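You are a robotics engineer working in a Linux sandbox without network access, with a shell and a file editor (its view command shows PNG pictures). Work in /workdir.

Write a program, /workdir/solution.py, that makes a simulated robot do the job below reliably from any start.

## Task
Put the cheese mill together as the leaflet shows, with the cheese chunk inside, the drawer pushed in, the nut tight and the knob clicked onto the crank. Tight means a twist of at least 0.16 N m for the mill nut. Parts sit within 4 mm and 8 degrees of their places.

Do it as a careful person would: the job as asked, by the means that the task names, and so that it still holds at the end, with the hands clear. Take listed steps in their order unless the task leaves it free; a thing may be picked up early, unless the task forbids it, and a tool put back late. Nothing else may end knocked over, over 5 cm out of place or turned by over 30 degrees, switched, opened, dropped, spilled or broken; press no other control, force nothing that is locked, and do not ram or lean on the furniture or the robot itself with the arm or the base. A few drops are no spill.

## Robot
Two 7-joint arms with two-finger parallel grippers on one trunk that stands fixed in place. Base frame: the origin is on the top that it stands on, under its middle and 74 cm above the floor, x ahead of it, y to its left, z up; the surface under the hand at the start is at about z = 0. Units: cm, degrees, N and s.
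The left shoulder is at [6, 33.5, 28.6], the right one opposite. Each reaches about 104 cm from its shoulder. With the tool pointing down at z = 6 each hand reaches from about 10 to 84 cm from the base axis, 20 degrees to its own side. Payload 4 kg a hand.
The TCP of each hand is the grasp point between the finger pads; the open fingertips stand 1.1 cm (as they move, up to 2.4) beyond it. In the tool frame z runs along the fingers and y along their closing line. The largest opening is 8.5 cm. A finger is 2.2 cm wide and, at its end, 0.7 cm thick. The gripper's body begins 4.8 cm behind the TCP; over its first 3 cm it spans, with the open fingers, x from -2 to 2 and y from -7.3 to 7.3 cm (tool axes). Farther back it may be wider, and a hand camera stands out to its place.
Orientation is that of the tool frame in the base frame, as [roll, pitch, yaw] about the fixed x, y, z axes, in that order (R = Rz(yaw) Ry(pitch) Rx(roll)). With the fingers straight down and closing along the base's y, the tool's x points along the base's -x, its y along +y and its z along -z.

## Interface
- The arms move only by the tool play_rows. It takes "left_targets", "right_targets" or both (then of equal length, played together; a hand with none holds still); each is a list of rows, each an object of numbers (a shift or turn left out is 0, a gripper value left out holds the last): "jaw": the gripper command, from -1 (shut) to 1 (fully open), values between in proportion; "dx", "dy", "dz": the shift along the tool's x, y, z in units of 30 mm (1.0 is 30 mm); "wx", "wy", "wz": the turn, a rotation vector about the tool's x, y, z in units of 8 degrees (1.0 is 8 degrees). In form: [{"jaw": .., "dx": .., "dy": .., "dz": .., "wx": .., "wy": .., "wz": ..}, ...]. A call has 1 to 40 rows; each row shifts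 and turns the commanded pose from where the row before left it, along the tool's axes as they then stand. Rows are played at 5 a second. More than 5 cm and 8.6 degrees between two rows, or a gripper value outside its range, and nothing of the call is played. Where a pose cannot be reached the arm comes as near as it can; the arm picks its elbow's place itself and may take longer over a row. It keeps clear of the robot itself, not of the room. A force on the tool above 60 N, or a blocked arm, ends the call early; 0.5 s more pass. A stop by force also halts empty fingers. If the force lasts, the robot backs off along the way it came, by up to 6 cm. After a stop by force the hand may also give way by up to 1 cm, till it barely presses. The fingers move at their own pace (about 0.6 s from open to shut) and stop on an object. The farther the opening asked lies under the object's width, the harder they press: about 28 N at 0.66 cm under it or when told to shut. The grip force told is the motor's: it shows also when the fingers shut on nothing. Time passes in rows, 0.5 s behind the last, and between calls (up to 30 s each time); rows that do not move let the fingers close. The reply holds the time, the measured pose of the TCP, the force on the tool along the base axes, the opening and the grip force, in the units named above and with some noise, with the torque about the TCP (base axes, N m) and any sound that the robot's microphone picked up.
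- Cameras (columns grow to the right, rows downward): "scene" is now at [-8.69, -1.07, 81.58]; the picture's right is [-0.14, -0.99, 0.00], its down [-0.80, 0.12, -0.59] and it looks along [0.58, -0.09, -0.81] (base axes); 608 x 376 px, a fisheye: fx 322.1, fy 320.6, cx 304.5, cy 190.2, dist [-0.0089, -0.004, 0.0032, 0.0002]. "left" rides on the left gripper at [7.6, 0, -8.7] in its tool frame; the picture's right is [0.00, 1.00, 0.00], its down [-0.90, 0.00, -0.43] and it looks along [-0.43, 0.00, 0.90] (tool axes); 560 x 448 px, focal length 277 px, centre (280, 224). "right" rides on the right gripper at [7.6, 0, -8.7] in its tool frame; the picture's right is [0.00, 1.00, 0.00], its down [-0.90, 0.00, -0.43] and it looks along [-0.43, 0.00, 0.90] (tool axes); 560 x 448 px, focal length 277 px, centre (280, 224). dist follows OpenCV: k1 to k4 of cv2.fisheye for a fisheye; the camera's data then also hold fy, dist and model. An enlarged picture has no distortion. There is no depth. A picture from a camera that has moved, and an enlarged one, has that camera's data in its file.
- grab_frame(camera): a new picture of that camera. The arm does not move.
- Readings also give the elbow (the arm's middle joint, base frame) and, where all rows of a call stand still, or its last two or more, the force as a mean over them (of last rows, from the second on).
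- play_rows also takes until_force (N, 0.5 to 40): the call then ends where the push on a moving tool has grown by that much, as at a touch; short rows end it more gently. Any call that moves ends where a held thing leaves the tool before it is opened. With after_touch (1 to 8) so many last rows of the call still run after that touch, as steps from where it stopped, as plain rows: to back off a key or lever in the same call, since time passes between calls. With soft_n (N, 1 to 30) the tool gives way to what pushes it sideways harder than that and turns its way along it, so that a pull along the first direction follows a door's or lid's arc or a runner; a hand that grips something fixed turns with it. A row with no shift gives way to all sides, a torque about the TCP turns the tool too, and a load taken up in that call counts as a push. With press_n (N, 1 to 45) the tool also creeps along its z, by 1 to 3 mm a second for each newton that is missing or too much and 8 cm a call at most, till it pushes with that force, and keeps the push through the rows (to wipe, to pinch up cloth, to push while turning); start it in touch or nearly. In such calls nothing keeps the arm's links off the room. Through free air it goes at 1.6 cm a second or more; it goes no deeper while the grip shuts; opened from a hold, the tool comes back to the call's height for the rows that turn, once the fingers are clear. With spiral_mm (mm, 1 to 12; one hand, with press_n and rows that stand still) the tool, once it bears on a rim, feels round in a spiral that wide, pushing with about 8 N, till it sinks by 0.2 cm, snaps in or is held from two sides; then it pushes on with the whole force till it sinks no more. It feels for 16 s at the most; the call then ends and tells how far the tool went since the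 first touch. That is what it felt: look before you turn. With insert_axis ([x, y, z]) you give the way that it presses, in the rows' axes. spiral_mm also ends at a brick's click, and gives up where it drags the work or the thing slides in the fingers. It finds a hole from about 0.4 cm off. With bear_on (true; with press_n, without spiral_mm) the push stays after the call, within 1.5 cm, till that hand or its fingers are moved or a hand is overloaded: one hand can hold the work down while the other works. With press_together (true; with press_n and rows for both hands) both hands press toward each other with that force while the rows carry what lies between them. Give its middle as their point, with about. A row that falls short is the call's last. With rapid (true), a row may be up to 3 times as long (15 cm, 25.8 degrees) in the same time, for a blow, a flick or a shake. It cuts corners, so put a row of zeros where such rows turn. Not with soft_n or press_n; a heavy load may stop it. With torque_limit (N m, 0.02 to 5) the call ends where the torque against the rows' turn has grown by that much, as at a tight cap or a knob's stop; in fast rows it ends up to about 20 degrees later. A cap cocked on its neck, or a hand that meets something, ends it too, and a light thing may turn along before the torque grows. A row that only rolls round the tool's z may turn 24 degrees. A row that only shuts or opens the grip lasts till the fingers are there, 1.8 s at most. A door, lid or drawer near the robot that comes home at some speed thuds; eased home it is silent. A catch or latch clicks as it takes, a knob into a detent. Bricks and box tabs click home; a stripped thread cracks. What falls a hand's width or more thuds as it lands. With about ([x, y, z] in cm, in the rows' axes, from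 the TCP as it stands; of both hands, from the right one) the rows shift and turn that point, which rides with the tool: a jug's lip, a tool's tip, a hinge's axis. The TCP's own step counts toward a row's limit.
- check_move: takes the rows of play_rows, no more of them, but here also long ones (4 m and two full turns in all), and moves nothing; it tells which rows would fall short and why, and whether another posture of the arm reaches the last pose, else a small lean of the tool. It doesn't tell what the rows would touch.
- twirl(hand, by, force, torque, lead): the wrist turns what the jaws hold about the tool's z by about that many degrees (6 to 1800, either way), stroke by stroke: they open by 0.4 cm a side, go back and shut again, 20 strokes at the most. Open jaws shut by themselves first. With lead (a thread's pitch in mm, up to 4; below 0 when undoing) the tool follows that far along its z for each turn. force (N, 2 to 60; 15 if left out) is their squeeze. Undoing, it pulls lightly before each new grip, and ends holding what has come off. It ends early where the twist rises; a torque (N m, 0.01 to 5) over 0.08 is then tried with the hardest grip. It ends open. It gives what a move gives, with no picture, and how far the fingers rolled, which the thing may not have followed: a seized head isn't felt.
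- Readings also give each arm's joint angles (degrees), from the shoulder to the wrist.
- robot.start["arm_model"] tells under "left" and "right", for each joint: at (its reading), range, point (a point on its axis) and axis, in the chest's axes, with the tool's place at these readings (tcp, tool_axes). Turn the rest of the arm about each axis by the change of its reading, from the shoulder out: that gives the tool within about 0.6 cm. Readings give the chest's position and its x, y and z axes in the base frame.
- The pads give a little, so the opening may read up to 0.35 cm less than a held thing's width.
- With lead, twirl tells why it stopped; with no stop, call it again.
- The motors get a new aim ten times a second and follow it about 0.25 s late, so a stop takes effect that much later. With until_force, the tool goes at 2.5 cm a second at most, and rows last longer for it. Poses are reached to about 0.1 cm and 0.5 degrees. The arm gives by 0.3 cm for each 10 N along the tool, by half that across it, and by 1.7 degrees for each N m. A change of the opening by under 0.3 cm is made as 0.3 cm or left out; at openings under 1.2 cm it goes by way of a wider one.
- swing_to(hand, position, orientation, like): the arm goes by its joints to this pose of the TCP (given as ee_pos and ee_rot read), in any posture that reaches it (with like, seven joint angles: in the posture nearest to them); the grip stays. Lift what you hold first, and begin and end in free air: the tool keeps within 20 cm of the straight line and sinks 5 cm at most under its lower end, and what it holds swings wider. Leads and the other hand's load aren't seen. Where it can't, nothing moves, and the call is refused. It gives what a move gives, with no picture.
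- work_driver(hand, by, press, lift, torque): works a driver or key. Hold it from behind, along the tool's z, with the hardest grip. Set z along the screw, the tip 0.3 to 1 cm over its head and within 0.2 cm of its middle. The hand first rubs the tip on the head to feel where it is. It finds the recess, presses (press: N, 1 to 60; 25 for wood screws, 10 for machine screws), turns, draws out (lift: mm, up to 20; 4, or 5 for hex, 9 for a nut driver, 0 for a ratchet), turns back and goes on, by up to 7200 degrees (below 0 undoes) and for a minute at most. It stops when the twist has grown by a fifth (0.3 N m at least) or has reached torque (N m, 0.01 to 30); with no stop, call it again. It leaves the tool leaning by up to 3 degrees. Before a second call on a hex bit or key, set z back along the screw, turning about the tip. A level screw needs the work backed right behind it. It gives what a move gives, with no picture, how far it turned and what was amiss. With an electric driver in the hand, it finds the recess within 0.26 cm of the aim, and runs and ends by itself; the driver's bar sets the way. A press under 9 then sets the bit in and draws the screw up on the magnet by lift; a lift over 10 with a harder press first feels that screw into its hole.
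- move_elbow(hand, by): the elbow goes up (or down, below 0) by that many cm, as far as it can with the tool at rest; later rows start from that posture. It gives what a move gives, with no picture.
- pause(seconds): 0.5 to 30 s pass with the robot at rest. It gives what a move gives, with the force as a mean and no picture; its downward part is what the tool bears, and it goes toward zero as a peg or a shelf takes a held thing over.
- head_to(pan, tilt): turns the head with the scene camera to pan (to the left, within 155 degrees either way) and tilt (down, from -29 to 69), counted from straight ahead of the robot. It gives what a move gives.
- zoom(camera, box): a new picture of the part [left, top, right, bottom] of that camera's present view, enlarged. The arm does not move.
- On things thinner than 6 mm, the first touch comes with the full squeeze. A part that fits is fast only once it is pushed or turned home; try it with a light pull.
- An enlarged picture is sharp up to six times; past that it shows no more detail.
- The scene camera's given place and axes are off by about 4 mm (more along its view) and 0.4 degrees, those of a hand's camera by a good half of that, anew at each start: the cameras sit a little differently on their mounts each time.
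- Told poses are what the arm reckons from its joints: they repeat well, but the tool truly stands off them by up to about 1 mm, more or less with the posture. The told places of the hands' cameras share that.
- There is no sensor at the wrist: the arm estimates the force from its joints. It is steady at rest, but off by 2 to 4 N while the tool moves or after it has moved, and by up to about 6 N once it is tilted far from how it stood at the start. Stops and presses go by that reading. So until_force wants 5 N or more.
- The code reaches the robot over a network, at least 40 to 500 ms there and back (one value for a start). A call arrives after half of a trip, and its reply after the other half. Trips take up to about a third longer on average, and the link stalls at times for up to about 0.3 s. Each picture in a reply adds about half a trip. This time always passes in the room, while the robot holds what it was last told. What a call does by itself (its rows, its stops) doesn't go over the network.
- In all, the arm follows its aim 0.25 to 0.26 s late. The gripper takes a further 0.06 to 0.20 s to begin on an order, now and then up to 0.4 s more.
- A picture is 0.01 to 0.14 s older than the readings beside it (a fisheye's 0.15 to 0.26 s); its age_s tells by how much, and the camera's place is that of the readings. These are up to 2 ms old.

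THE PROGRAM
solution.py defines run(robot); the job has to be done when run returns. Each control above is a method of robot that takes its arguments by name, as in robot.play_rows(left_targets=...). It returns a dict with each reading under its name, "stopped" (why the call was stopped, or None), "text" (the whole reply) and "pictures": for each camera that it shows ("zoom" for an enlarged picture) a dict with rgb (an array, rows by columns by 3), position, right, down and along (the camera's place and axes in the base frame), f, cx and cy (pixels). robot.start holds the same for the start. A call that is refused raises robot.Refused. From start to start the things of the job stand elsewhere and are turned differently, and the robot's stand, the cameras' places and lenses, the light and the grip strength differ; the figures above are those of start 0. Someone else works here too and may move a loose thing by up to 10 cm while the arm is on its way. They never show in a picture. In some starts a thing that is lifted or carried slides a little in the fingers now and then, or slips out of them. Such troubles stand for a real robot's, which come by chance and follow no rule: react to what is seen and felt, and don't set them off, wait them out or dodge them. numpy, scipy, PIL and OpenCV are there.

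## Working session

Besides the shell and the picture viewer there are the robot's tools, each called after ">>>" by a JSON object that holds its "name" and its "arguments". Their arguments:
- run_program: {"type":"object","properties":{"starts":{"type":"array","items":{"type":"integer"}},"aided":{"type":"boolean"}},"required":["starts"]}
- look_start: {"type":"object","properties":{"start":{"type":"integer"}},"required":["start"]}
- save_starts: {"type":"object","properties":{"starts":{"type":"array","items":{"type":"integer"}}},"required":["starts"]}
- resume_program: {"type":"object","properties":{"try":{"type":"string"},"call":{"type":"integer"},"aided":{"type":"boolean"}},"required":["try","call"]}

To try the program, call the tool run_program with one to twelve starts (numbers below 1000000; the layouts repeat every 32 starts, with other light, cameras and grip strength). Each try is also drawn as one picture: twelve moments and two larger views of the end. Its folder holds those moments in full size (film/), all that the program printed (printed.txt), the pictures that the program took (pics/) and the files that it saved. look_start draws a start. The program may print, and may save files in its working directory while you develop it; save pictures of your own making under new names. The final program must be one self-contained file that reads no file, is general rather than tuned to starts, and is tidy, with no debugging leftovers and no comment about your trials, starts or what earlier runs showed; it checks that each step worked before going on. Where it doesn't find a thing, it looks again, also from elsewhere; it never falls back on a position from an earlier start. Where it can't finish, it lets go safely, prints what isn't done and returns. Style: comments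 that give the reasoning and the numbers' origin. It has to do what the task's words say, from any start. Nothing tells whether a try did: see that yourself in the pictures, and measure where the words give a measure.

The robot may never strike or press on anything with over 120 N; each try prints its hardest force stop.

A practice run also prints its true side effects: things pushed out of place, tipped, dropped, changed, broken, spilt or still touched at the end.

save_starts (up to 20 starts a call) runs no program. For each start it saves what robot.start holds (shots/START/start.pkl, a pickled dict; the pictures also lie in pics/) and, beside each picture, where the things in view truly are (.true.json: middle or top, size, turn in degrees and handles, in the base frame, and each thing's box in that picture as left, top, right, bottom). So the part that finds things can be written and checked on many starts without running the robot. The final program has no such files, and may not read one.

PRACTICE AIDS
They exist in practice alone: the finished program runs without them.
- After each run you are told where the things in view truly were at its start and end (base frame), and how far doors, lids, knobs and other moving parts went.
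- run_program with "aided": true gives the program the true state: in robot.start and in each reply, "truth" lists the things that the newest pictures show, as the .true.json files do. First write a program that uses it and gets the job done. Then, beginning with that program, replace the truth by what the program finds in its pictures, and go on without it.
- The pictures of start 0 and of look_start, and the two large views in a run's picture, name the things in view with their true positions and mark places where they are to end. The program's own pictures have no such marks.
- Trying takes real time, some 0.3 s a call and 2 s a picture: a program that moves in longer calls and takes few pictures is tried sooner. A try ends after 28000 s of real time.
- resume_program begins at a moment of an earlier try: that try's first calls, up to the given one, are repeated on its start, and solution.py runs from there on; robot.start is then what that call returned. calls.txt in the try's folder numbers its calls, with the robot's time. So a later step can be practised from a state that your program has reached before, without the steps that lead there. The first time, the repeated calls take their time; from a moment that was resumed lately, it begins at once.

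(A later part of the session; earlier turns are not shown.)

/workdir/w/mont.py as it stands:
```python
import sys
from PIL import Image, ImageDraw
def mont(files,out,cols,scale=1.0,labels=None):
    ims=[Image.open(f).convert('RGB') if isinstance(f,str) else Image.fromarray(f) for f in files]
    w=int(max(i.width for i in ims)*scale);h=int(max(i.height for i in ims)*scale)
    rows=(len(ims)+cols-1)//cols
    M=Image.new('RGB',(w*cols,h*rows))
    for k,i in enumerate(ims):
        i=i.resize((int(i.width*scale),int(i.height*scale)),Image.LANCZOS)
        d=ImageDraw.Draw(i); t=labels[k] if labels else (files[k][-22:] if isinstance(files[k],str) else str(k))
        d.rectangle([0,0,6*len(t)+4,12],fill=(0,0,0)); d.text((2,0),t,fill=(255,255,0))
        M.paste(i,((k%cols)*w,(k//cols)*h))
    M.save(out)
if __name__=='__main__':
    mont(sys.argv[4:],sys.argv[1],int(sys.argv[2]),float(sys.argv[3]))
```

```bash
cd /workdir; cat w/src/i_job.py
```

```text
# ------------------------------------------------------------------------------ moving parts

# The room that the drawer and the fingers need in front of the slot, in the mill's frame.
LANE = Shape(block(4, 17, -6, 6, 0, 8))


def fit_held(view, name, T, pads):
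    """Fit a held part that was last known at T. Between flat pads it can slide along them and
    swing about the closing line, and the cheese can turn on its pointed ends; the fit allows
    for that only where the picture asks for it."""
    shape = SHAPES[name]
    still = refine([view], shape, T, looseness(T, level=0.1, height=0.05, tip=0.5, turn=3), 0.25)
    starts = [T] + search(view, shape, raised(T, -0.5), 1.2, range(-24, 25, 6), frame=pads)
    slid = [refine([view], shape, U, looseness(U, 0.5, 0.1, 1.5, 6, pads[:3, :3]), 0.25) for U in starts]
    if name == 'cheese':
        slid += [refine([view], shape, U, looseness(U, level=0.3, height=0.1, tip=1.5, turn=5), 0.25)
                 for U in search(view, shape, T, 0.5, range(-20, 21, 5))]
    # A shift along the line of sight changes the picture little, so far slides have to fit better.
    best = max(slid, key=lambda f: f.support - 0.05 * gap_between(f.pose, T)[0])
    return best if best.support > still.support + 0.07 + 0.05 * gap_between(best.pose, T)[0] else still


def uprights(name, T):
    """The poses in which a part that lies at T may be let go so as to end upright. Near the table
    the hand can tip by only 120 degrees and roll by 50, so a flat part that lies on its back, or
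    the crank on its edge, is only brought well past its balance."""
    if name == 'crank' and 60 < lean(T) < 120:
        return [raised(resting(name, 4, roll * np.sign(T[2, 1])), drop) for drop in (0, 0.4, 0.8) for roll in (45, 55)]
    if name in ('disc', 'lid', 'crank') and lean(T) > 60:
        return [resting(name, tip) for tip in (45, -45, 55, -55, 65, -65)]
    return [resting(name)]


class Mover(Workplace):
    """Takes parts up, carries them and puts them down."""

    def seat_goals(self, name):
        """The poses in which the part may leave the hand at the mill."""
        seat = self.scene.seat(name) @ pose((DRAWER_PUSH * (name == 'drawer'), 0, 0))
        return [seat @ pose(yaw=spin) for spin in range(0, 360, PERIOD.get(name, 15))]

    def free_spots(self, name, near):
        """Places round the mill where a part can stand, the best first."""
        scene, mill = self.scene, self.scene.poses['mill']
        spots = apply(mill, [(x, y, 0) for radius in (17, 22, 27, 33) for x, y in ring(radius, 20)])
        columns = spots[:, None] + [(0, 0, z) for z in (1, 8, 16, 24)]
        room = np.min([shape.distance(T, columns).min(1) for shape, T in scene.things(but=[name])]
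                      + [scene.table.margin(spots)], 0)
        if 'drawer' not in scene.seated:
            room = np.minimum(room, LANE.distance(mill, spots) + 2)
        cost = (np.linalg.norm(spots - mill[:3, 3], axis=1) / 10 + np.linalg.norm(spots - near, axis=1) / 20
                - room.clip(None, 10))
        return [spots[i] for i in np.argsort(cost) if room[i] > SHAPES[name].radius + 3][:10]

    def plan_to_seat(self, name, T):
        picks = lean(T) < 20 and self.planner.picks(name, GRIPS[name][0], T)
        return picks and self.planner.transfer(T, picks, self.seat_goals(name), True)

    def plan_to_table(self, name, T, rest, spots, onward=None):
        """A plan that takes a part from T into a rest on one of the spots, or None. `onward`
        tells from which poses its way goes on."""
        planner, step = self.planner, 45 if period_of(name, rest) == 360 else 15
        places = [[pose(spot, yaw) @ rest for yaw in range(0, 360, step)] for spot in spots]
        for picks in filter(None, (planner.picks(name, grip, T) for grip in GRIPS[name])):
            for goals in places:
                if onward and planner.transfer(T, picks, goals, False):
                    if period_of(name, settled(name, rest)) == 360:
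                        goals[:] = [goal for goal in goals if onward(name, settled(name, goal))]
                    elif not onward(name, settled(name, goals[0])):
                        goals.clear()
                plan = planner.transfer(T, picks, goals, False)
                if plan:
                    return plan
        return None

    def plan_upright(self, name, T, spots=None):
        """A plan that sets a part up on one of the spots, or where it lies, ready for its seat."""
        spots = spots or [middle_of(name, T) * [1, 1, 0]]
        return first(self.plan_to_table(name, T, rest, spots, self.plan_to_seat) for rest in uprights(name, T))

    def plan_aside(self, name):
        T = self.scene.poses[name]
        return self.plan_to_table(name, T, rests_like(name, T)[0], self.free_spots(name, T[:3, 3]))

    def plan_for(self, name):
        """The next leg of a part's way: to its seat; or else upright onto the table; or else turned
        so that it can be set up; or else just into the open."""
        T = self.scene.poses[name]
        spots, rests = self.free_spots(name, T[:3, 3]), rests_like(name, T)
        rests = [rest for rest in rests if 20 < lean(rest) < lean(T) - 40] + rests[:int(lean(T) > 20)]
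        return (self.plan_to_seat(name, T) or self.plan_upright(name, T, spots)
                or first(self.plan_to_table(name, T, rest, spots[:4], self.plan_upright) for rest in rests)
                or self.plan_aside(name))

    def take(self, plan):
        """Look at the part, grip it and lift it. False if it lies otherwise than planned."""
        scene, hand, grasp = self.scene, plan.hand, plan.grasp
        name, grip = grasp.name, grasp.grip
        planned = scene.poses[name]
        hand.jaw(grip.opening)
        self.travel(hand, plan.posture)
        self.watch(hand)
        if gap_between(planned, scene.poses[name])[0] > 4:
            return False
        fit = self.inspect(hand, name, max(1, SHAPES[name].radius / 3), roughly=True)
        if fit.support < SURE:
            self.search_for(name)
            return False
        scene.poses[name] = spun_like(name, fit.pose, planned)
        path = grasp.path(scene.poses[name])
        if (gap_between(planned, scene.poses[name])[1] > 20
                or not self.planner.can_follow(hand, path, grip.opening, **grasp.checks(scene.poses[name]))):
            return False

        # A last look from just above it, where a camera's error of angle counts least.
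        hand.go(path[0])
        hand.go(path[5])
        fit = self.inspect(hand, name, 0.5)
        if fit.support > SURE and gap_between(fit.pose, scene.poses[name])[0] < 0.6:
            scene.poses[name], path = fit.pose, grasp.path(fit.pose)
            hand.go(path[6])
            if not hand.line(path[-1], 0.4, until_force=TOUCH + 2)['stopped']:
                hand.settle(path[-1], within=0.06)
                hand.jaw(0)
                if abs(hand.opening - grip.width + 0.1) < 0.4:
                    # The fingers push the part to their middle.
                    in_hand = inv(hand.pose) @ scene.poses.pop(name)
                    hand.in_hand = moved(in_hand, [0, -apply(in_hand, grip.point)[1], 0])
                    hand.holds, hand.grip = name, grip
                    scene.handled.add(name)
                else:
                    hand.jaw(grip.opening)
            hand.go(path[5], 1)
        hand.go(path[0])
        return hand.holds is not None

    def carry(self, hand, goals, to_seat):
        """Bring the held part over the goal that is best reached; gives that goal."""
        name = hand.holds
        paths = [self.planner.delivery(name, goal @ inv(hand.in_hand), to_seat) for goal in goals]
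        choice = self.planner.reach(paths, hand.grip.opening, [hand])
        if choice is None:
            raise Trouble(f'the {name} cannot be brought there as it is held')
        self.travel(hand, choice[2])
        return choice[1][-1] @ hand.in_hand

    def see_load(self, hand):
        """Measure how the part sits between the fingers. Where the picture leaves that open, the
        last measure stands: the opening tells that it is there, and all that follows is guarded."""
        name, T = hand.holds, hand.pose @ hand.in_hand
        view = hand.look(middle_of(name, T) - [0, 0, 0.3], SHAPES[name].radius + 0.8)
        view.blockers += self.scene.things(but=['head'])
        fit = fit_held(view, name, T, hand.pose @ pose((0, 0, tip_at(hand.opening) - BITE), roll=90))
        if fit.support > SURE:
            hand.in_hand = inv(hand.pose) @ spun_like(name, fit.pose, T)

    def let_go(self, hand, T):
        name, hand.holds = hand.holds, None
        hand.jaw(hand.grip.opening)
        self.scene.poses[name] = T

    def touch_down(self, hand, E, step=0.2):
        """Lower the hand to E. The last 3 mm are not guarded, because after a stop by force the
        hand gives way by as much, and the part would then fall when let go."""
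        if not hand.line(raised(E, 0.2), step, until_force=TOUCH)['stopped']:
            hand.line(raised(E, -0.1), 0.1)

    def set_down(self, hand, goals):
        goal = self.carry(hand, goals, to_seat=False)
        self.see_load(hand)
        hand.go(raised(goal @ inv(hand.in_hand), 1.5))
        self.see_load(hand)
        E = goal @ inv(hand.in_hand)
        self.touch_down(hand, E)
        self.let_go(hand, settled(hand.holds, goal))
        hand.go(E @ pose((0, 0, -3)), 0.6)
        hand.go(raised(E, HOVER))

    def back_off(self, hand):
        """After a trouble: lift the hand clear of everything and put what it holds on the table."""
        for _ in range(10):
            clear = hand.pose[2, 3] > HOVER and self.scene.clearance(placed(hand.balls(), hand.pose[None]))[0] > 1.5
            if clear or hand.line(raised(hand.pose, 2.5), 0.6, until_force=2 * TOUCH)['stopped']:
                break
        if hand.holds:
            name, T = hand.holds, hand.pose @ hand.in_hand
            rest = rests_like(name, T)[0]
            spots = self.free_spots(name, T[:3, 3])
            self.set_down(hand, [pose(spot, yaw) @ rest for spot in spots for yaw in range(0, 360, 45)])


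# ---------------------------------------------------------------------------------- the job

SPINDLE = Shape(turned((0.39, SPINDLE_TOP - 3), (0.39, SPINDLE_TOP - 0.15), (0.3, SPINDLE_TOP)))
# The heights in the mill's frame at which a part's underside has to be lined up with something:
# the spindle's top, the disc's hub, the cheese and the ring, the hexagon's top, the pin's top.
GATES = {'disc': [SPINDLE_TOP], 'cheese': [7.4], 'barrel': [9.35, 6.8], 'plate': [SPINDLE_TOP],
         'lid': [15.95], 'crank': [15.95], 'nut': [SPINDLE_TOP], 'knob': [14.95 + PIN_TOP]}
# A part that rests on something beside its seat is at least 6 mm too high (the lid on the barrel's rim).
NEAR_SEAT = 0.45
THREAD = 0.8        # the nut slides down to this height above its seat before the thread takes
PITCH = 1.25        # mm; the thread is M8
TIGHT = 0.3         # N m; 0.16 is asked for, and the wrist's reading is off by up to 0.1


class Job(Mover):

    def see_seat(self, hand):
        """The held part's seat, from the thing that guides it, in the camera that sees the part."""
        scene, name = self.scene, hand.holds
        if name == 'knob':
            guide, shape, point, radius, turn = 'crank', SHAPES['crank'], (PIN_AT - 1, 0, 1), 3, 3
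        else:
            guide, shape, point, radius, turn = 'mill', SPINDLE, (0, 0, SPINDLE_TOP - 0.5), 1.5, 0.1
        T = scene.poses[guide]
        others = scene.things(but=(guide, 'head')) + [(SHAPES[name], hand.pose @ hand.in_hand)]
        fit = locate([hand.look(apply(T, point), radius)], shape, T, 0.4, others=others, turn=turn)
        return fit.pose @ inv(T) @ scene.seat(name) if fit.support > SURE else scene.seat(name)

    def feel_in(self, hand):
        """Let the robot feel for the hole under the held part, with the 8 N that it feels with."""
        hand.play([{}] * 5, press_n=8, spiral_mm=3, insert_axis=(-hand.pose[2, :3]).tolist())

    def slide_in(self, hand, E):
        """Lay the drawer on the base plate before the slot, whose mouth is bevelled by 3 mm, and slide it in."""
        mouth = moved(E, self.scene.poses['mill'][:3, 0] * (DRAWER_SLIDE - 0.6))
        hand.go(raised(mouth, 0.5), 0.5)
        hand.settle(raised(mouth, 0.5), apply(hand.in_hand, (-4, 0, 0)), 0.08)
        hand.line(raised(mouth, 0.05), 0.15)
        hand.line(raised(E, 0.05), 0.2, until_force=TOUCH + 3)

    def lower_in(self, hand, E, seat):
        """Lower the held part, lining it up above each gate; where it bears on a rim, feel for the hole."""
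        name = hand.holds
        for gate in GATES[name]:
            above = raised(E, gate + 0.3 - seat[2, 3])
            if hand.line(above, 0.4, until_force=TOUCH)['stopped']:
                return
            hand.settle(above, hand.in_hand[:3, 3])
        self.touch_down(hand, E)
        if name not in ('cheese', 'barrel') and hand.pose[2, 3] > E[2, 3] + NEAR_SEAT:
            self.feel_in(hand)
            if hand.pose[2, 3] < E[2, 3] + 0.7 * (gate - seat[2, 3]):
                hand.line(raised(E, 0.2), 0.2, until_force=TOUCH)

    def insert(self, hand):
        """Put the held part into its seat, measuring both anew for each try."""
        scene, name = self.scene, hand.holds
        goal = self.carry(hand, self.seat_goals(name), to_seat=True)
        spin = inv(scene.seat(name)) @ goal @ pose((0, 0, THREAD * (name == 'nut')))
        hand.sound = ''
        for _ in range(4):
            path = self.planner.delivery(name, goal @ inv(hand.in_hand), True)
            if name == 'drawer':
                hand.go(raised(path[5], 1.8))
                seat = goal
            else:
                hand.go(path[0])
                seat = self.see_seat(hand) @ spin
                hand.go(raised(seat @ inv(hand.in_hand), entry_rise(name)))
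            self.see_load(hand)
            E = seat @ inv(hand.in_hand)
            if name == 'drawer':
                self.slide_in(hand, E)
            else:
                self.lower_in(hand, E, seat)
            # The drawer only has to be well inside the slot, as it is pushed from there.
            allowed = {'drawer': 0.9, 'nut': 0.3}.get(name, NEAR_SEAT)
            log(name, 'left', (hand.pose - E)[:3, 3].round(2))
            if gap_between(hand.pose, E)[0] > allowed:
                self.see_load(hand)
            left = gap_between(hand.pose @ hand.in_hand, seat)[0]
            if left < allowed:
                break
            back = (path[5] - path[10])[:3, 3]
            hand.go(moved(hand.pose, back * (1 - left / np.linalg.norm(back))), 0.5)
        else:
            raise Trouble(f'the {name} stopped {left:.1f} cm short of its seat')
        self.let_go(hand, hand.pose @ hand.in_hand if name == 'drawer' else scene.seat(name))
        if name == 'nut':
            self.screw(hand)
        scene.seated.add(name)
        hand.go(raised(hand.pose, 2.5), 0.6)
        hand.go(raised(hand.pose, max(entry_rise(name), 6) - 2.5))

    def screw(self, hand):
        """Twirl the nut until the twist rises. That takes six turns; if it comes much sooner,
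        the nut is cocked, so it is undone and started anew."""
        turn = 0
        for _ in range(8):
            reply = hand.call('twirl', hand=hand.side, by=900, force=15, torque=TIGHT, lead=PITCH)
            turn += reply['fingers rolled']
            if 'rose to the torque' in reply['text']:
                if turn > 1200:
                    return
                hand.call('twirl', hand=hand.side, by=-turn - 180, force=30, lead=-PITCH)
                turn = 0
        raise Lost('the nut turns without getting tight')

    def press_knob(self, hand):
        """Press on the knob's top with the shut fingertips, harder and harder, until it snaps."""
        top = self.scene.poses['knob'] @ pose((0, 0, SHAPES['knob'].corners[:, 2].max()))
        T = tool(top[:3, 3], bearing(hand.pose[:, 0])) @ pose((0, 0, -tip_at(0)))
        hand.jaw(0)
        hand.go(raised(T, 0.8), 0.6)
        for force in (15, 25, 35, 45, 45):
            if 'snap' not in hand.sound:
                hand.play([{}] * 10, press_n=force)
                log('pressed', force, (hand.pose - T)[:3, 3].round(2))
        hand.go(raised(T, 2), 0.6)
        hand.go(raised(T, 5))
        hand.jaw(WIDEST)
        if 'snap' not in hand.sound:
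            raise Trouble('the knob did not click')

    def push_drawer(self):
        """Push the drawer home by its knob with the shut fingertips; where they stop tells how far it went."""
        scene = self.scene
        home, inward = apply(scene.seat('drawer'), (5.97, 0, 1.72)), -scene.poses['mill'][:3, 0]
        back, paths = -inward * (DRAWER_PUSH + 2), []
        for heading, tilt in itertools.product(bearing(inward) + np.arange(0, 360, 90), (0, 20, 35, -20)):
            T = tool(home, heading, tilt) @ pose((0, 0, 0.8 - tip_at(0)))
            if abs(T[:3, 2] @ inward) > 0.01 or tilt == 0:
                # The shut fingertips are 2.2 wide and, together, 1.4 thick.
                half = 1.1 * abs(T[:3, 0] @ inward) + 0.7 * abs(T[:3, 1] @ inward) + 0.8 * max(T[:3, 2] @ inward, 0)
                paths.append(path_through(moved(T, -half * inward), back, back + [0, 0, HOVER]))
        choice = self.planner.reach(paths, 0, self.hands, skip=['drawer'])
        if choice is None:
            raise Trouble('no hand can reach to push the drawer')
        hand, path, q = choice
        hand.jaw(0)
        self.travel(hand, q)
        hand.go(path[5])
        for force in (TOUCH + 5, 25, 40):
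            hand.line(moved(path[-1], 1.5 * inward), 0.2, until_force=force)
            left = (path[-1] - hand.pose)[:3, 3] @ inward
            log('push left', round(left, 2), path[-1][:3, 2].round(2))
            if left < 0.3:
                break
        hand.go(path[5])
        hand.go(path[0])
        hand.jaw(WIDEST)
        if abs(left) > 0.6:
            raise Trouble(f'the drawer stands {left:.1f} cm out')
        scene.poses['drawer'] = scene.seat('drawer')
        return hand

    def confirm(self, hand, name):
        """Whether a part that was felt to go home is seen there, too. If not, it counts as loose
        again; only a drawer that stands out is left in its slot, to be pushed once more."""
        scene, T = self.scene, self.see_at_mill(name, hand)
        if T is None and not self.search_for(name):
            print(f'The {name} was felt to go home and is seen nowhere else; going on.')
            T = scene.seat(name)
        home = T is not None and is_home(name, T, scene.seat(name))
        if T is not None:
            scene.poses[name] = scene.seat(name) if home else T
        if not home and (T is None or name != 'drawer'):
            scene.seated.discard(name)
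        return home

    def make_room(self, name):
        """No grasp reaches a part: move its nearest neighbour that can be moved, or else look again."""
        T = self.scene.poses[name]
        gaps = {other: gap_between(T, self.scene.poses[other])[0] for other in self.scene.loose() if other != name}
        for other in sorted(gaps, key=gaps.get):
            if gaps[other] < 20 and self.plan_aside(other):
                self.move(other, aside=True)
                return
        self.search_for(name)

    def move(self, name, aside=False):
        """Take a part to its seat, or only out of the way; gives the hand that did it."""
        scene, hand, last = self.scene, None, None
        for _ in range(12):
            try:
                if hand:
                    self.back_off(hand)
                if name in scene.seated:
                    return hand
                if name not in scene.poses and not self.search_for(name, last) and not self.search_for(name):
                    break
                plan = self.plan_aside(name) if aside else self.plan_for(name)
                if plan is None:
                    self.make_room(name)
                    continue
                hand = plan.hand
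                if not self.take(plan):
                    continue
                if not plan.stands:
                    self.insert(hand)
                    return hand
                self.set_down(hand, plan.stands)
                if aside:
                    return hand
            except Trouble as trouble:
                print(f'Trying again: {trouble}.')
                if isinstance(trouble, Lost):
                    scene.poses.pop(name, None)
                    last = hand.pose @ hand.in_hand
        raise Trouble(f'the {name} could not be ' + ('brought to its place' if name in scene.poses else 'found'))

    def fit(self, name):
        scene = self.scene
        if name == 'drawer':
            for other in scene.loose():
                points = apply(scene.poses[other], SHAPES[other].points)
                if other != name and LANE.distance(scene.poses['mill'], points).min() < 0:
                    self.move(other, aside=True)
        for _ in range(3):
            hand = self.move(name)
            try:
                if name == 'drawer':
                    hand = self.push_drawer()
                if name == 'knob':
                    self.press_knob(hand)
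                if self.confirm(hand, name):
                    return
            except Trouble as trouble:
                print(f'Trying again: {trouble}.')
                for hand in self.hands:
                    self.back_off(hand)
                scene.seated.discard('knob')
        raise Trouble(f'the {name} does not stay in its place')

    def withdraw(self):
        """Put down what is still held and fold the arms away."""
        for hand, step in itertools.product(self.hands, (self.back_off, lambda hand: self.travel(hand, PARKED))):
            try:
                step(hand)
            except Trouble as trouble:
                print(f'While clearing away: {trouble}.')


def run(robot):
    job, done = Job(robot), []
    try:
        job.survey()
        for name in ORDER:
            job.fit(name)
            done.append(name)
        print('The mill is put together.')
    except Trouble as trouble:
        print(f'Stopped: {trouble}. Not done: {", ".join(ORDER[len(done):])}.')
    finally:
        job.withdraw()
```

```bash
cd /workdir; cat w/devrun.py w/sm.sh w/lg.sh w/t25.py w/ed.py; sh w/sm.sh 025
```

```text
"""dev wrapper: logs calls and fits, saves the job's state at each step for resume_program"""
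import sys,os,pickle,time,traceback,glob,re
os.environ.setdefault('OMP_NUM_THREADS','1')
sys.path.insert(0,'/workdir/w')
import numpy as np, cv2
import sol as S
from dev import truth,draw
from PIL import Image
cv2.setNumThreads(1)
LOG=None; N=[0]; TRUTH={}
def log(*a):
    print(*a,file=LOG,flush=True)
def f2(v,k=2): return '['+' '.join(f'{x:.{k}f}' for x in v)+']'
def ps(T): return f2(T[:3,3])+' '+f2(S.Rotation.from_matrix(T[:3,:3]).as_euler('xyz',degrees=True),1)
class Proxy:
    def __init__(s,r): s._r=r; s.start=r.start; s.Refused=r.Refused
    def __getattr__(s,n):
        if n.startswith('_'): raise AttributeError(n)
        def f(**k):
            N[0]+=1
            try: r=getattr(s._r,n)(**k)
            except s.Refused as e: log(f'#{N[0]} {n} REFUSED {e}'); raise
            if r.get('truth'): TRUTH.update(truth(r['truth']))
            h=k.get('hand') or ('left' if 'left_targets' in k else 'right' if 'right_targets' in k else None)
            if h and h+'_ee_pos' in r:
                rows=k.get(h+'_targets'); o={a:b for a,b in k.items() if a not in('hand','position','orientation','like','left_targets','right_targets')}
                w=(f"jaw{rows[0]['jaw']:.2f}" if 'jaw' in rows[0] else f'{len(rows)}r') if rows else n
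                extra=[l for l in r['text'].split('\n') if l and not re.match(r'(t:|left_|right_|chest|head pan|truth|left joints|right joints)',l)]
                log(f"#{N[0]} t{r['t']:.0f} {h[0]} {w} {o or ''} {f2(r[h+'_ee_pos'])} {f2(r[h+'_ee_rot'],1)} F{f2(r[h+'_contact_force'],0)} o{r[h+'_opening']}"+(' q'+f2(r[h+'_joint angles'],0) if n=='swing_to' else ''),' | '.join(extra)[:400])
            return r
        return f
depth=[0]; K=[0]
def name_of(shape):
    for n,s in list(S.SHAPES.items())+[(k,v) for k,v in vars(S).items() if isinstance(v,S.Shape)]:
        if s is shape: return n
    return '?'
_n=name_of
def name_of(s): return _n(s).lower()
def wrap_fit(fn,oi):
    def g(views,shape,T,*a,**k):
        depth[0]+=1
        try: r=fn(views,shape,T,*a,**k)
        finally: depth[0]-=1
        caller=sys._getframe(1).f_code.co_name
        if caller=='fit_lying': caller=CALLER[0]
        if caller=='<listcomp>' and sys._getframe(2).f_code.co_name=='see_at_mill' or caller=='see_at_mill': caller='check'
        if depth[0]==0 and caller not in('find','<listcomp>','<genexpr>','fit_held'):
            n=name_of(shape); d=(r.pose-T)[:3,3]; K[0]+=1
            e=''
            pass
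            if n in TRUTH and caller in('inspect','watch','check','see_load','measure_leaflet'): e=' err'+f2(S.apply(r.pose,shape.middle)-S.apply(TRUTH[n],shape.middle))
            log(f'   fit{K[0]} {caller} {n} sup {r.support:.2f} seen {r.seen:.2f} {ps(r.pose)} moved {f2(d)} {S.gap_between(T,r.pose)[1]:.1f}deg'+e)
            if caller!='watch' or r.support<S.SURE:
                others=k.get('others',a[oi] if len(a)>oi else ())
                Image.fromarray(draw(views[0],[(shape,r.pose)],1,others)).save(f'fit{K[0]:03d}_{caller}_{n}.jpg',quality=88)
                v=views[0]; sl=v._slopes; v._slopes={}
                pickle.dump((v.rgb,v.eye,v.axes,v.f,v.centre,n,T,r.pose,JOB[0] and {h.side:(h.pose,h.opening,h.holds,h.in_hand) for h in JOB[0].hands},JOB[0] and JOB[0].scene.poses),open(f'fit{K[0]:03d}.pkl','wb')); v._slopes=sl
        return r
    return g
S.refine=wrap_fit(S.refine,2); S.locate=wrap_fit(S.locate,2)
_fl=S.fit_lying
_wl=wrap_fit(lambda views,shape,T,reach,others,roughly=False:_fl(views[0],name_of(shape),T,reach,others,roughly),1)
def fit_lying(view,name,T,reach,others,roughly=False):
    CALLER[0]=sys._getframe(1).f_code.co_name
    return _wl([view],S.SHAPES[name],T,reach,others,roughly)
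S.fit_lying=fit_lying; CALLER=[None]
_fh=S.fit_held
def _fh2(views,shape,T,pads): return _fh(views[0],name_of(shape),T,pads)
_w=wrap_fit(_fh2,9)
def see_load(view,name,T,pads): return _w([view],S.SHAPES[name],T,pads)
S.fit_held=see_load
JOB=[None]; S.log=log
def save(job,tag):
    st=dict(poses=job.scene.poses,seated=job.scene.seated,handled=job.scene.handled,margins=job.scene.margins,table=(job.scene.table.pose,job.scene.table.half),start={k:v for k,v in job.robot.start.items() if k!='pictures'},
            hands=[{k:v for k,v in vars(h).items() if k not in('robot','arm')} for h in job.hands],n=N[0],extra={k:v for k,v in vars(job).items() if k not in('robot','scene','hands','planner')})
    pickle.dump(st,open(f'state_{tag}.pkl','wb')); log(f'== {tag} at call {N[0]} cpu {time.process_time():.0f}')
def restore(robot,path):
    st=pickle.load(open(path,'rb')); robot.start=st['start']; job=S.Job(robot); sc=job.scene
    sc.handled=st.get('handled',set()); sc.margins['leaflet']=1
    sc.poses,sc.seated=st['poses'],set(st['seated']); sc.table=S.Table.__new__(S.Table); sc.table.pose,sc.table.half=st['table']
    sc.shapes['wall']=sc.table.wall_behind(sc.poses['leaflet'])[0]; vars(job).update(st['extra'])
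    for h,d in zip(job.hands,st['hands']): vars(h).update(d)
    N[0]=st['n']; return job
def trace(cls,*names):
    for n in names:
        def mk(fn,n):
            def g(self,*a,**k):
                if n=='fit': save(self,a[0])
                log('>',n,*[x if isinstance(x,str) else (f'{x.grasp.name} {x.hand.side} w{x.grasp.grip.width} tilt {x.grasp.tilt} slant {x.grasp.slant} seat {not x.stands}' if isinstance(x,S.Plan) else getattr(x,'side','')) for x in a])
                JOB[0]=self
                try: r=fn(self,*a,**k)
                except S.Trouble as e: log('!! Trouble in',n,':',e); raise
                if n=='calibrate': log('   mount',f2(S.twist_between(S.CAMERA,a[0].mount@S.CAMERA)*[1,1,1,57.3,57.3,57.3]),'mill',ps(self.scene.poses['mill']))
                if r is False: log('< False')
                return r
            return g
        if hasattr(cls,n): setattr(cls,n,mk(getattr(cls,n),n))
trace(S.Job,'measure_leaflet','identify','confirm','see_at_mill','fit','take','insert','set_down','push_drawer','calibrate','search_for','screw','back_off','make_room','press_knob')
def force_drops(names,seed):
    """dev only: throw each named part once, to practise the recovery"""
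    pending=list(names); rng=np.random.default_rng(seed); carry=S.Mover.carry
    def g(self,hand,goals,to_seat):
        n=hand.holds
        if n in pending:
            pending.remove(n)
            hand.go(S.raised(hand.pose,rng.uniform(0,4)))
            to=S.bearing((self.scene.poses['mill']-hand.pose)[:3,3])
            for _ in range(20):
                d=S.pose(yaw=to+rng.normal()*60)[:3,0]; sp=rng.uniform(1,3.5)
                E=S.moved(hand.pose,4*sp*d)
                if self.scene.clearance(S.placed(hand.balls(),E[None]))[0]>3.5: break
            else: sp=0
            v=(d*sp)@hand.pose[:3,:3]/3; w=rng.uniform(-.45,.45,3)
            rows=[dict(dx=v[0],dy=v[1],dz=v[2],wx=w[0],wy=w[1],wz=w[2]) for _ in range(4)]
            rows=[{k:float(x) for k,x in r.items()} for r in rows]; rows[1]['jaw']=float(np.clip(2*(hand.opening+1)/8.5-1,-1,1))
            hand.holds=None; hand.play(rows); hand.aim=hand.pose; hand.jaw(0)
            raise S.Lost(f'DROP {n}')
        return carry(self,hand,goals,to_seat)
    S.Mover.carry=g
def begin(robot):
    global LOG
    LOG=open('log.txt','w'); return Proxy(robot)
def main(robot,upto=None,resume=None,drops=()):
    robot=begin(robot)
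    if drops: force_drops(drops,int(abs(robot.start["left_ee_pos"][0])*100))
    try:
        if resume:
            job=restore(robot,resume); first=S.ORDER.index(resume.split('state_')[1][:-4])
        else:
            job=S.Job(robot); job.survey(); first=0
        for name in S.ORDER[first:S.ORDER.index(upto)+1 if upto else None]: job.fit(name)
        save(job,'end')
        if not upto: job.withdraw()
    except Exception as e:
        log(traceback.format_exc()); print('EXC',repr(e)[:200]); job.withdraw()
# summary of runs: sm.sh 024
for d in /workdir/runs/$1_start*; do echo "== $(basename $d) $(grep -E '^==' $d/log.txt | tail -1)"; grep -E '^(!!|< False|== |> search_for|> make_room|> back_off|pressed [34]|sol\.|[A-Za-z]*Error)|REFUSED|heard: (thud|crack|pop)|stopped: (a|the arm|force|blocked)' $d/log.txt | sed -E 's/^== ([a-z]+) .*/[\1]/; s/^#([0-9]+) .*(heard: [a-z]+|REFUSED|stopped: .{20}).*/#\1 \2/; s/Trouble in //' | cut -c1-90 | uniq | tr '\n' ';' | sed 's/\];/]/g'; echo; done
# usage: lg.sh run_dir_suffix [pattern to start from] [max lines]; V=1 shows calls too
d=$(ls -d /workdir/runs/*$1 | tail -1)
sed -n "/${2:-.}/,\$p" $d/log.txt | grep -v -E '^ +(File|~|\^|try:|return|self\.|for |raise|hand\.|if |\(self|reply|r=|\.\.\.)|^Traceback| watch ' | { if [ -z "$V" ]; then grep -v -E '^#.*(\] |o[0-9.]+ )$'; else cat; fi; } | sed -E 's/-0\.0+( |\])/0\1/g; s/ 0\.0+( |\])/ 0\1/g' | cut -c1-${W:-150} | head -${3:-200}
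from dev import *
import devrun
class R: pass
def state(path):
    r=R(); r.Refused=Exception; return devrun.restore(r,path)
if __name__=='__main__':
    W=state('/workdir/runs/022_start7/state_knob.pkl'); sc=W.scene
    p=W.plan_for('knob'); h=p.hand; print(h.side,p.posture.round(),h.q.round(),p.grasp.tilt)
    q=np.linspace(h.q,p.posture,8); B=hand_balls(3.8)
    for o in sc.poses:
        r=W.planner.room(h,q,B,skip=[k for k in sc.poses if k!=o])
        if r.min()<4: print(o,r)
    T,sp=h.arm.spine(q[-1:]); print(T[0]); print(sp[0].T); print(POST.distance(np.eye(4),sp[0]))
def sub(f,a,b,n=1):
    f='/workdir/w/'+f; s=open(f).read(); assert s.count(a)==n or (n==0 and a in s),(f,a,s.count(a)); open(f,'w').write(s.replace(a,b))
def between(f,a,b,new):
    """replace from the start of a up to (not including) b"""
    f='/workdir/w/'+f; s=open(f).read(); i=s.index(a); j=s.index(b,i) if b else len(s); open(f,'w').write(s[:i]+new+s[j:])
== 025_start11 == end at call 615 cpu 101
[drawer]#44 heard: thud;!! set_down : DROP nut;> back_off right;> search_for nut ;#91 heard: thud;!! set_down : DROP drawer;> back_off right;> search_for drawer ;[disc]#147 heard: thud;!! insert : DROP disc;> back_off left;> search_for disc ;[cheese]!! insert : DROP cheese;> back_off left;> search_for cheese ;#199 heard: thud;> back_off left;< False;> back_off left;> back_off right;[barrel]#304 heard: thud;!! insert : DROP barrel;> back_off left;> search_for barrel ;[plate]#358 heard: thud;!! insert : DROP plate;> back_off right;> search_for plate ;[lid]#408 heard: thud;!! insert : DROP lid;> back_off right;> search_for lid ;[crank]#456 heard: thud;!! insert : DROP crank;> back_off right;> search_for crank ;[nut][knob]#540 heard: thud;!! set_down : DROP knob;> back_off left;> search_for knob ;> back_off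 left;[end]> back_off left;> back_off right;
== 025_start14 == disc at call 184 cpu 50
[drawer]< False;> back_off right;#47 heard: thud;!! set_down : DROP cheese;> back_off right;> search_for cheese ;#96 heard: thud;!! set_down : DROP lid;> back_off left;> search_for lid ;#144 heard: thud;!! insert : DROP drawer;> back_off right;> search_for drawer ;[disc]#202 heard: thud;!! insert : DROP disc;> back_off left;> search_for disc ;< False;!! search_for : the left arm did not end its swing: stopped (left hand): the arm was block;> back_off left;> search_for disc ;< False;!! search_for : the left arm did not end its swing: stopped (left hand): the arm was block;> back_off left;> search_for disc ;< False;!! search_for : the left arm did not end its swing: stopped (left hand): the arm was block;> back_off left;> search_for disc ;< False;!! search_for : the left arm did not end its swing: stopped (left hand): the arm was block;> back_off left;> search_for disc ;< False;!! search_for : the left arm did not end its swing: stopped (left hand): the arm was block;> back_off left;> search_for disc ;< False;!! search_for : the left arm did not end its swing: stopped (left hand): the arm was block;> back_off left;> search_for disc ;< False;!! search_for : the left arm did not end its swing: stopped (left hand): the arm was block;> back_off left;> search_for disc ;< False;!! search_for : the left arm did not end its swing: stopped (left hand): the arm was block;> back_off left;> search_for disc ;< False;!! search_for : the left arm did not end its swing: stopped (left hand): the arm was block;> back_off left;> search_for disc ;< False;!! search_for : the left arm did not end its swing: stopped (left hand): the arm was block;> back_off left;> search_for disc ;< False;!! search_for : the left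 arm did not end its swing: stopped (left hand): the arm was block;!! fit : the disc could not be found;sol.Trouble: the disc could not be found;> back_off left;> back_off right;
== 025_start18 == drawer at call 29 cpu 22
[drawer]#44 heard: thud;!! set_down : DROP plate;> back_off left;> search_for plate ;> make_room plate;!! take : the drawer slipped out of the fingers;> back_off left;> search_for drawer ;#92 heard: thud;!! set_down : DROP drawer;> back_off left;> search_for drawer ;> back_off left;> make_room plate;#138 heard: thud;!! set_down : DROP cheese;> back_off right;> search_for cheese ;< False;> back_off right;#165 heard: thud;!! set_down : the cheese slipped out of the fingers;> back_off right;> search_for cheese ;> back_off left;> make_room plate;< False;> back_off left;> make_room plate;> back_off left;> make_room plate;> back_off left;> make_room plate;> back_off left;> make_room plate;> back_off left;> make_room plate;> back_off left;> make_room plate;> back_off left;> make_room plate;> back_off left;> make_room plate;!! fit : the plate could not be brought to its place;sol.Trouble: the plate could not be brought to its place;> back_off left;> back_off right;
== 025_start2 == disc at call 90 cpu 36
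[drawer]#31 REFUSED;#45 heard: thud;!! insert : DROP drawer;> back_off left;> search_for drawer ;[disc]#105 heard: thud;!! insert : DROP disc;> back_off left;> search_for disc ;< False;> search_for disc;< False;> back_off right;> search_for disc;< False;> back_off right;< False;> back_off right;> search_for disc;< False;> back_off right;> search_for disc;< False;> back_off right;> search_for disc ;< False;> search_for disc;< False;> back_off right;> search_for disc;< False;> back_off right;< False;> back_off right;> search_for disc;< False;> back_off right;> search_for disc;< False;> back_off right;> search_for disc;< False;!! fit : the disc could not be brought to its place;sol.Trouble: the disc could not be brought to its place;> back_off left;> back_off right;
```

```bash
cd /workdir; W=190 sh w/lg.sh 025_start14 'DROP disc' 40; echo; grep -n 'blocked' runs/025_start14/log.txt | head -3 | cut -c1-600; cat runs/025_start14/printed.txt | tail -20 | cut -c1-400
```

```text
!! Trouble in insert : DROP disc
> back_off left
> search_for disc 
> identify disc 
< False
#232 t459 l swing_to  [20.24 24.56 103.70] [4.6 -69.9 100.4] F[1 -0 -4] o8.51 q[55 -26 45 48 -68 74 33] stops so far: 1 | stopped (left hand): the arm was blocked (hand on something outside)
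!! Trouble in search_for : the left arm did not end its swing: stopped (left hand): the arm was blocked (hand on something outside); the commanded pose is now the measured one
> back_off left
> search_for disc 
#233 t460 l jaw1.00  [20.55 24.34 103.65] [3.6 -70.3 103.9] F[2 0 -3] o8.51 stops so far: 1
#234 t463 l swing_to  [44.98 26.43 66.37] [-157.1 -63.8 -67.8] F[0 1 -2] o8.51 q[22 -17 36 85 -46 71 70] stops so far: 1
#235 t466 l swing_to  [31.09 37.20 28.92] [180.0 -24.9 -60.1] F[1 0 0] o8.51 q[-9 -7 28 122 -23 69 106] stops so far: 1
> identify disc 
#237 t467 l jaw1.00  [31.13 37.19 28.96] [180.0 -24.8 -60.1] F[2 0 0] o8.51 stops so far: 1
#238 t470 l swing_to  [43.35 28.54 16.46] [-179.8 0.2 -89.9] F[1 -0 -0] o8.51 q[11 19 6 112 -2 48 86] stops so far: 1
#240 t471 l jaw1.00  [43.33 28.56 16.46] [-179.8 0.2 -89.9] F[1 -0 -0] o8.51 stops so far: 1
#241 t475 l swing_to  [46.39 30.06 16.43] [-179.9 0 -39.8] F[-1 -3 -1] o8.51 q[-2 23 -9 107 4 50 31] stops so far: 1
< False
#243 t479 l swing_to  [37.15 26.31 68.72] [-172.2 -54.2 -12.4] F[-1 2 -2] o8.51 q[-4 -25 -11 75 -0 75 0] stops so far: 1
#248 t486 l jaw1.00  [37.19 26.31 68.67] [-172.2 -54.2 -12.5] F[-1 2 -2] o8.51 stops so far: 1
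#249 t490 l swing_to  [24.05 47.84 28.85] [179.9 -25.0 -29.9] F[0 -0 1] o8.51 q[34 -46 55 125 20 68 42] stops so far: 1
#251 t492 l jaw1.00  [24.06 47.86 28.89] [-180.0 -25.0 -29.8] F[1 -0 1] o8.51 stops so far: 1
#252 t495 l swing_to  [26.68 17.78 28.92] [-179.9 -25.0 -90.2] F[1 1 -1] o8.51 q[38 -13 26 126 -21 62 87] stops so far: 1
#254 t497 l jaw1.00  [26.69 17.82 28.93] [-179.9 -25.1 -90.1] F[1 1 -1] o8.51 stops so far: 1
#255 t500 l swing_to  [46.83 46.54 28.87] [-179.9 -24.8 0] F[-0 -2 -2] o8.51 q[-0 3 28 113 -18 43 38] stops so far: 1
#257 t502 l jaw1.00  [46.83 46.54 28.87] [-179.8 -24.8 -0.1] F[-0 -2 -2] o8.51 stops so far: 1
#258 t505 l swing_to  [47.38 16.57 28.90] [-179.9 -25.2 -29.9] F[1 2 -1] o8.51 q[16 4 -2 111 -8 40 16] stops so far: 1
#260 t507 l jaw1.00  [47.37 16.55 28.90] [-180.0 -25.2 -29.9] F[1 2 -1] o8.51 stops so far: 1
#261 t510 l swing_to  [25.74 -2.75 82.01] [-118.7 -70.1 -122.4] F[-1 3 -1] o8.51 q[47 -21 -6 73 -10 47 23] stops so far: 1
#262 t514 l swing_to  [20.55 27.30 104.07] [4.0 -69.0 102.5] F[1 3 -2] o8.51 q[56 -26 50 45 -70 77 33] stops so far: 2 | stopped (left hand): the arm was blocked; the commanded pose is now t
!! Trouble in search_for : the left arm did not end its swing: stopped (left hand): the arm was blocked; the commanded pose is now the measured one
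> back_off left
> search_for disc 
#263 t516 l jaw1.00  [20.90 26.91 103.99] [3.3 -69.7 105.6] F[3 2 -2] o8.51 stops so far: 2
#264 t518 l swing_to  [44.94 27.81 67.33] [-157.3 -64.9 -66.5] F[-2 0 -1] o8.51 q[22 -17 38 84 -46 72 70] stops so far: 2
#265 t521 l swing_to  [31.09 37.17 28.88] [180.0 -25.3 -60.0] F[1 -0 -1] o8.51 q[-9 -7 28 122 -23 69 106] stops so far: 2
> identify disc 
#267 t523 l jaw1.00  [31.14 37.16 28.90] [180.0 -25.2 -60.0] F[1 -0 -1] o8.51 stops so far: 2
#268 t525 l swing_to  [43.37 28.54 16.43] [179.9 -0.1 -89.9] F[1 0 -1] o8.51 q[11 20 5 112 -3 49 86] stops so far: 2
#270 t527 l jaw1.00  [43.33 28.64 16.47] [179.9 -0.1 -89.9] F[1 1 -2] o8.51 stops so far: 2

319:#232 t459 l swing_to  [20.24 24.56 103.70] [4.6 -69.9 100.4] F[1 -0 -4] o8.51 q[55 -26 45 48 -68 74 33] stops so far: 1 | stopped (left hand): the arm was blocked (hand on something outside); the commanded pose is now the measured one
320:!! Trouble in search_for : the left arm did not end its swing: stopped (left hand): the arm was blocked (hand on something outside); the commanded pose is now the measured one
343:#262 t514 l swing_to  [20.55 27.30 104.07] [4.0 -69.0 102.5] F[1 3 -2] o8.51 q[56 -26 50 45 -70 77 33] stops so far: 2 | stopped (left hand): the arm was blocked; the commanded pose is now the measured one
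Trying again: DROP cheese.
Trying again: DROP lid.
Trying again: DROP drawer.
Trying again: DROP disc.
Trying again: the left arm did not end its swing: stopped (left hand): the arm was blocked (hand on something outside); the commanded pose is now the measured one.
Trying again: the left arm did not end its swing: stopped (left hand): the arm was blocked; the commanded pose is now the measured one.
Trying again: the left arm did not end its swing: stopped (left hand): the arm was blocked (hand on something outside); the commanded pose is now the measured one.
Trying again: the left arm did not end its swing: stopped (left hand): the arm was blocked (hand on something outside); the commanded pose is now the measured one.
Trying again: the left arm did not end its swing: stopped (left hand): the arm was blocked (hand on something outside); the commanded pose is now the measured one.
Trying again: the left arm did not end its swing: stopped (left hand): the arm was blocked (hand on something outside); the commanded pose is now the measured one.
Trying again: the left arm did not end its swing: stopped (left hand): the arm was blocked; the commanded pose is now the measured one.
Trying again: the left arm did not end its swing: stopped (left hand): the arm was blocked (hand on something outside); the commanded pose is now the measured one.
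Trying again: the left arm did not end its swing: stopped (left hand): the arm was blocked; the commanded pose is now the measured one.
Trying again: the left arm did not end its swing: stopped (left hand): the arm was blocked (hand on something outside); the commanded pose is now the measured one.
Trying again: the left arm did not end its swing: stopped (left hand): the arm was blocked; the commanded pose is now the measured one.
EXC Trouble('the disc could not be found')
```

```bash
cd /workdir; W=170 sh w/lg.sh 025_start2 'DROP disc' 45
```

```text
!! Trouble in insert : DROP disc
> back_off left
> search_for disc 
> identify disc 
   fit49 identify disc sup 0.35 seen 0.88 [41.23 17.05 1.79] [180.0 26.6 -103.6] moved [-0.02 0.01 0] 6.0deg
   fit50 identify disc sup 0.42 seen 0.82 [41.08 17.57 1.18] [177.4 11.8 -107.6] moved [-0.17 0.53 -0.61] 15.3deg
   fit51 identify disc sup 0.24 seen 1.00 [41.23 17.80 1.79] [180.0 26.6 -178.0] moved [-0.05 0.04 0] 5.6deg
   fit52 identify disc sup 0.49 seen 1.00 [41.14 17.81 1.57] [-178.6 3.4 175.5] moved [-0.15 0.05 -0.23] 23.3deg
< False
< False
> search_for disc
> see_at_mill disc
   fit53 check disc sup 0.56 seen 0.90 [33.14 0.06 5.94] [0.1 1.4 -179.6] moved [0.11 0.01 0.14] 1.5deg err[-7.98 -17.64 5.94]
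   fit54 check disc sup 0.52 seen 0.90 [33.08 0.06 5.82] [-0.4 0.6 -179.7] moved [0.04 0.01 0.01] 0.8deg err[-8.03 -17.65 5.82]
   fit55 check disc sup 0.32 seen 0.85 [33.55 0.10 5.98] [1.6 -3.8 179.0] moved [0.01 0.05 0.17] 4.2deg err[-7.50 -17.58 5.98]
   fit56 check disc sup 0.23 seen 0.74 [31.99 0.69 5.71] [0.4 -0.2 -179.1] moved [-0.04 -0.11 -0.10] 0.9deg err[-9.11 -17.01 5.71]
   fit57 check disc sup 0.22 seen 0.77 [32.93 -1.15 5.79] [-0.6 -0.7 178.4] moved [-0.11 0.05 -0.02] 1.9deg err[-8.16 -18.86 5.79]
   fit58 check disc sup 0.32 seen 0.92 [33.72 0.26 6.61] [0.1 -1.5 178.8] moved [-0.07 -0.04 0] 1.9deg err[-7.36 -17.44 6.61]
   fit59 check disc sup 0.53 seen 0.89 [33.31 0.06 6.75] [0.8 -1.4 -179.9] moved [0.03 0.01 0.14] 1.6deg err[-7.77 -17.62 6.75]
   fit60 check disc sup 0.26 seen 0.89 [33.16 0.78 6.89] [2.5 0.5 -178.7] moved [0.12 -0.02 0.28] 2.9deg err[-7.95 -16.89 6.89]
   fit61 check disc sup 0.41 seen 0.91 [33.39 0.19 7.28] [0.8 -3.8 -178.8] moved [-0.15 -0.11 -0.13] 4.0deg err[-7.66 -17.50 7.28]
   fit62 check disc sup 0.22 seen 0.92 [33.29 0.91 7.32] [-0.5 -0.7 179.5] moved [0.01 -0.14 -0.09] 1.0deg err[-7.80 -16.80 7.32]
   fit63 check disc sup 0.14 seen 0.83 [32.27 0.78 7.36] [0.8 0.1 178.5] moved [-0.01 -0.02 -0.05] 1.8deg err[-8.83 -16.91 7.36]
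> take disc right w1.6 tilt 45 slant 0 seat True
   fit67 inspect disc sup 0.40 seen 0.75 [33.26 -0.03 6.75] [0.8 -1.4 -179.9] moved [0.05 0 -0.01] 0.0deg err[-7.82 -17.72 6.74]
> search_for disc
> see_at_mill disc
   fit68 check disc sup 0.52 seen 0.71 [33.08 0.06 5.80] [-0.7 0.3 -179.4] moved [0.04 0.01 0] 0.9deg err[-8.02 -17.65 5.80]
   fit69 check disc sup 0.51 seen 0.89 [33.08 0.07 5.81] [-0.4 0.4 -179.5] moved [0.05 0.02 0] 0.7deg err[-8.02 -17.64 5.81]
   fit70 check disc sup 0.19 seen 0.81 [32.53 1.03 5.75] [0.9 -0.6 -177.9] moved [-0.01 -0.02 -0.06] 2.3deg err[-8.56 -16.65 5.75]
   fit71 check disc sup 0.20 seen 0.72 [32.83 -1.12 5.81] [1.0 0.4 -177.8] moved [0.05 0.08 0.01] 2.4deg err[-8.28 -18.81 5.81]
   fit72 check disc sup 0.20 seen 0.62 [32.81 0.55 5.71] [1.5 -2.0 178.3] moved [0.02 0 -0.09] 3.0deg err[-8.26 -17.13 5.71]
   fit73 check disc sup 0.41 seen 0.89 [33.27 -0.06 6.62] [4.1 -2.9 179.0] moved [-0.01 0.14 0.01] 5.1deg err[-7.79 -17.70 6.61]
   fit74 check disc sup 0.19 seen 0.77 [33.00 -0.89 6.45] [-2.6 -0.5 -177.7] moved [-0.04 0.06 -0.16] 3.4deg err[-8.10 -18.62 6.45]
   fit75 check disc sup 0.30 seen 0.92 [33.36 0.73 6.67] [-0.7 0.5 -179.1] moved [0.07 -0.07 0.06] 1.2deg err[-7.75 -16.98 6.67]
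   fit76 check disc sup 0.34 seen 0.96 [33.52 0.71 7.39] [3.6 -5.4 -179.4] moved [-0.02 -0.09 -0.02] 6.5deg err[-7.51 -16.94 7.38]
   fit77 check disc sup 0.38 seen 0.90 [33.57 0.04 7.55] [2.3 0.1 -179.5] moved [0.04 0.24 0.15] 2.4deg err[-7.53 -17.63 7.55]
   fit78 check disc sup 0.19 seen 0.75 [32.55 -0.43 7.34] [0.4 -0.2 179.2] moved [0.02 0.02 -0.07] 0.9deg err[-8.54 -18.12 7.34]
< False
> back_off right
> take disc right w1.6 tilt 45 slant 0 seat True
   fit82 inspect disc sup 0.30 seen 0.55 [33.36 -0.36 5.81] [-0.4 0.4 -179.5] moved [0.08 0.03 0] 0.0deg err[-7.74 -18.07 5.81]
> search_for disc
> see_at_mill disc
   fit83 check disc sup 0.15 seen 0.37 [33.11 0.05 5.79] [-0.1 -0.2 -180.0] moved [0.08 0 -0.01] 0.2deg err[-7.98 -17.65 5.79]
```

```bash
cd /workdir; ls runs/025_start14 | grep -v '^fit' ; ls runs/025_start14/film; ls runs/025_start2/fit0{49,50,51,52}*; python3 w/mont.py /tmp/m.png 3 0.9 runs/025_start2/fit049*.jpg runs/025_start2/fit050*.jpg runs/025_start2/fit052*.jpg runs/025_start2/fit053*.jpg runs/025_start2/fit059*.jpg runs/025_start2/fit067*.jpg
```

```text
calls.txt
film
film.png
log.txt
pics
printed.txt
solution.py
state_disc.pkl
state_drawer.pkl
00_0s.png
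01_66s.png
02_88s.png
03_129s.png
04_180s.png
05_252s.png
06_316s.png
07_445s.png
08_611s.png
09_798s.png
10_885s.png
11_1021s.png
runs/025_start2/fit049.pkl
runs/025_start2/fit049_identify_disc.jpg
runs/025_start2/fit050.pkl
runs/025_start2/fit050_identify_disc.jpg
runs/025_start2/fit051.pkl
runs/025_start2/fit051_identify_disc.jpg
runs/025_start2/fit052.pkl
runs/025_start2/fit052_identify_disc.jpg
```

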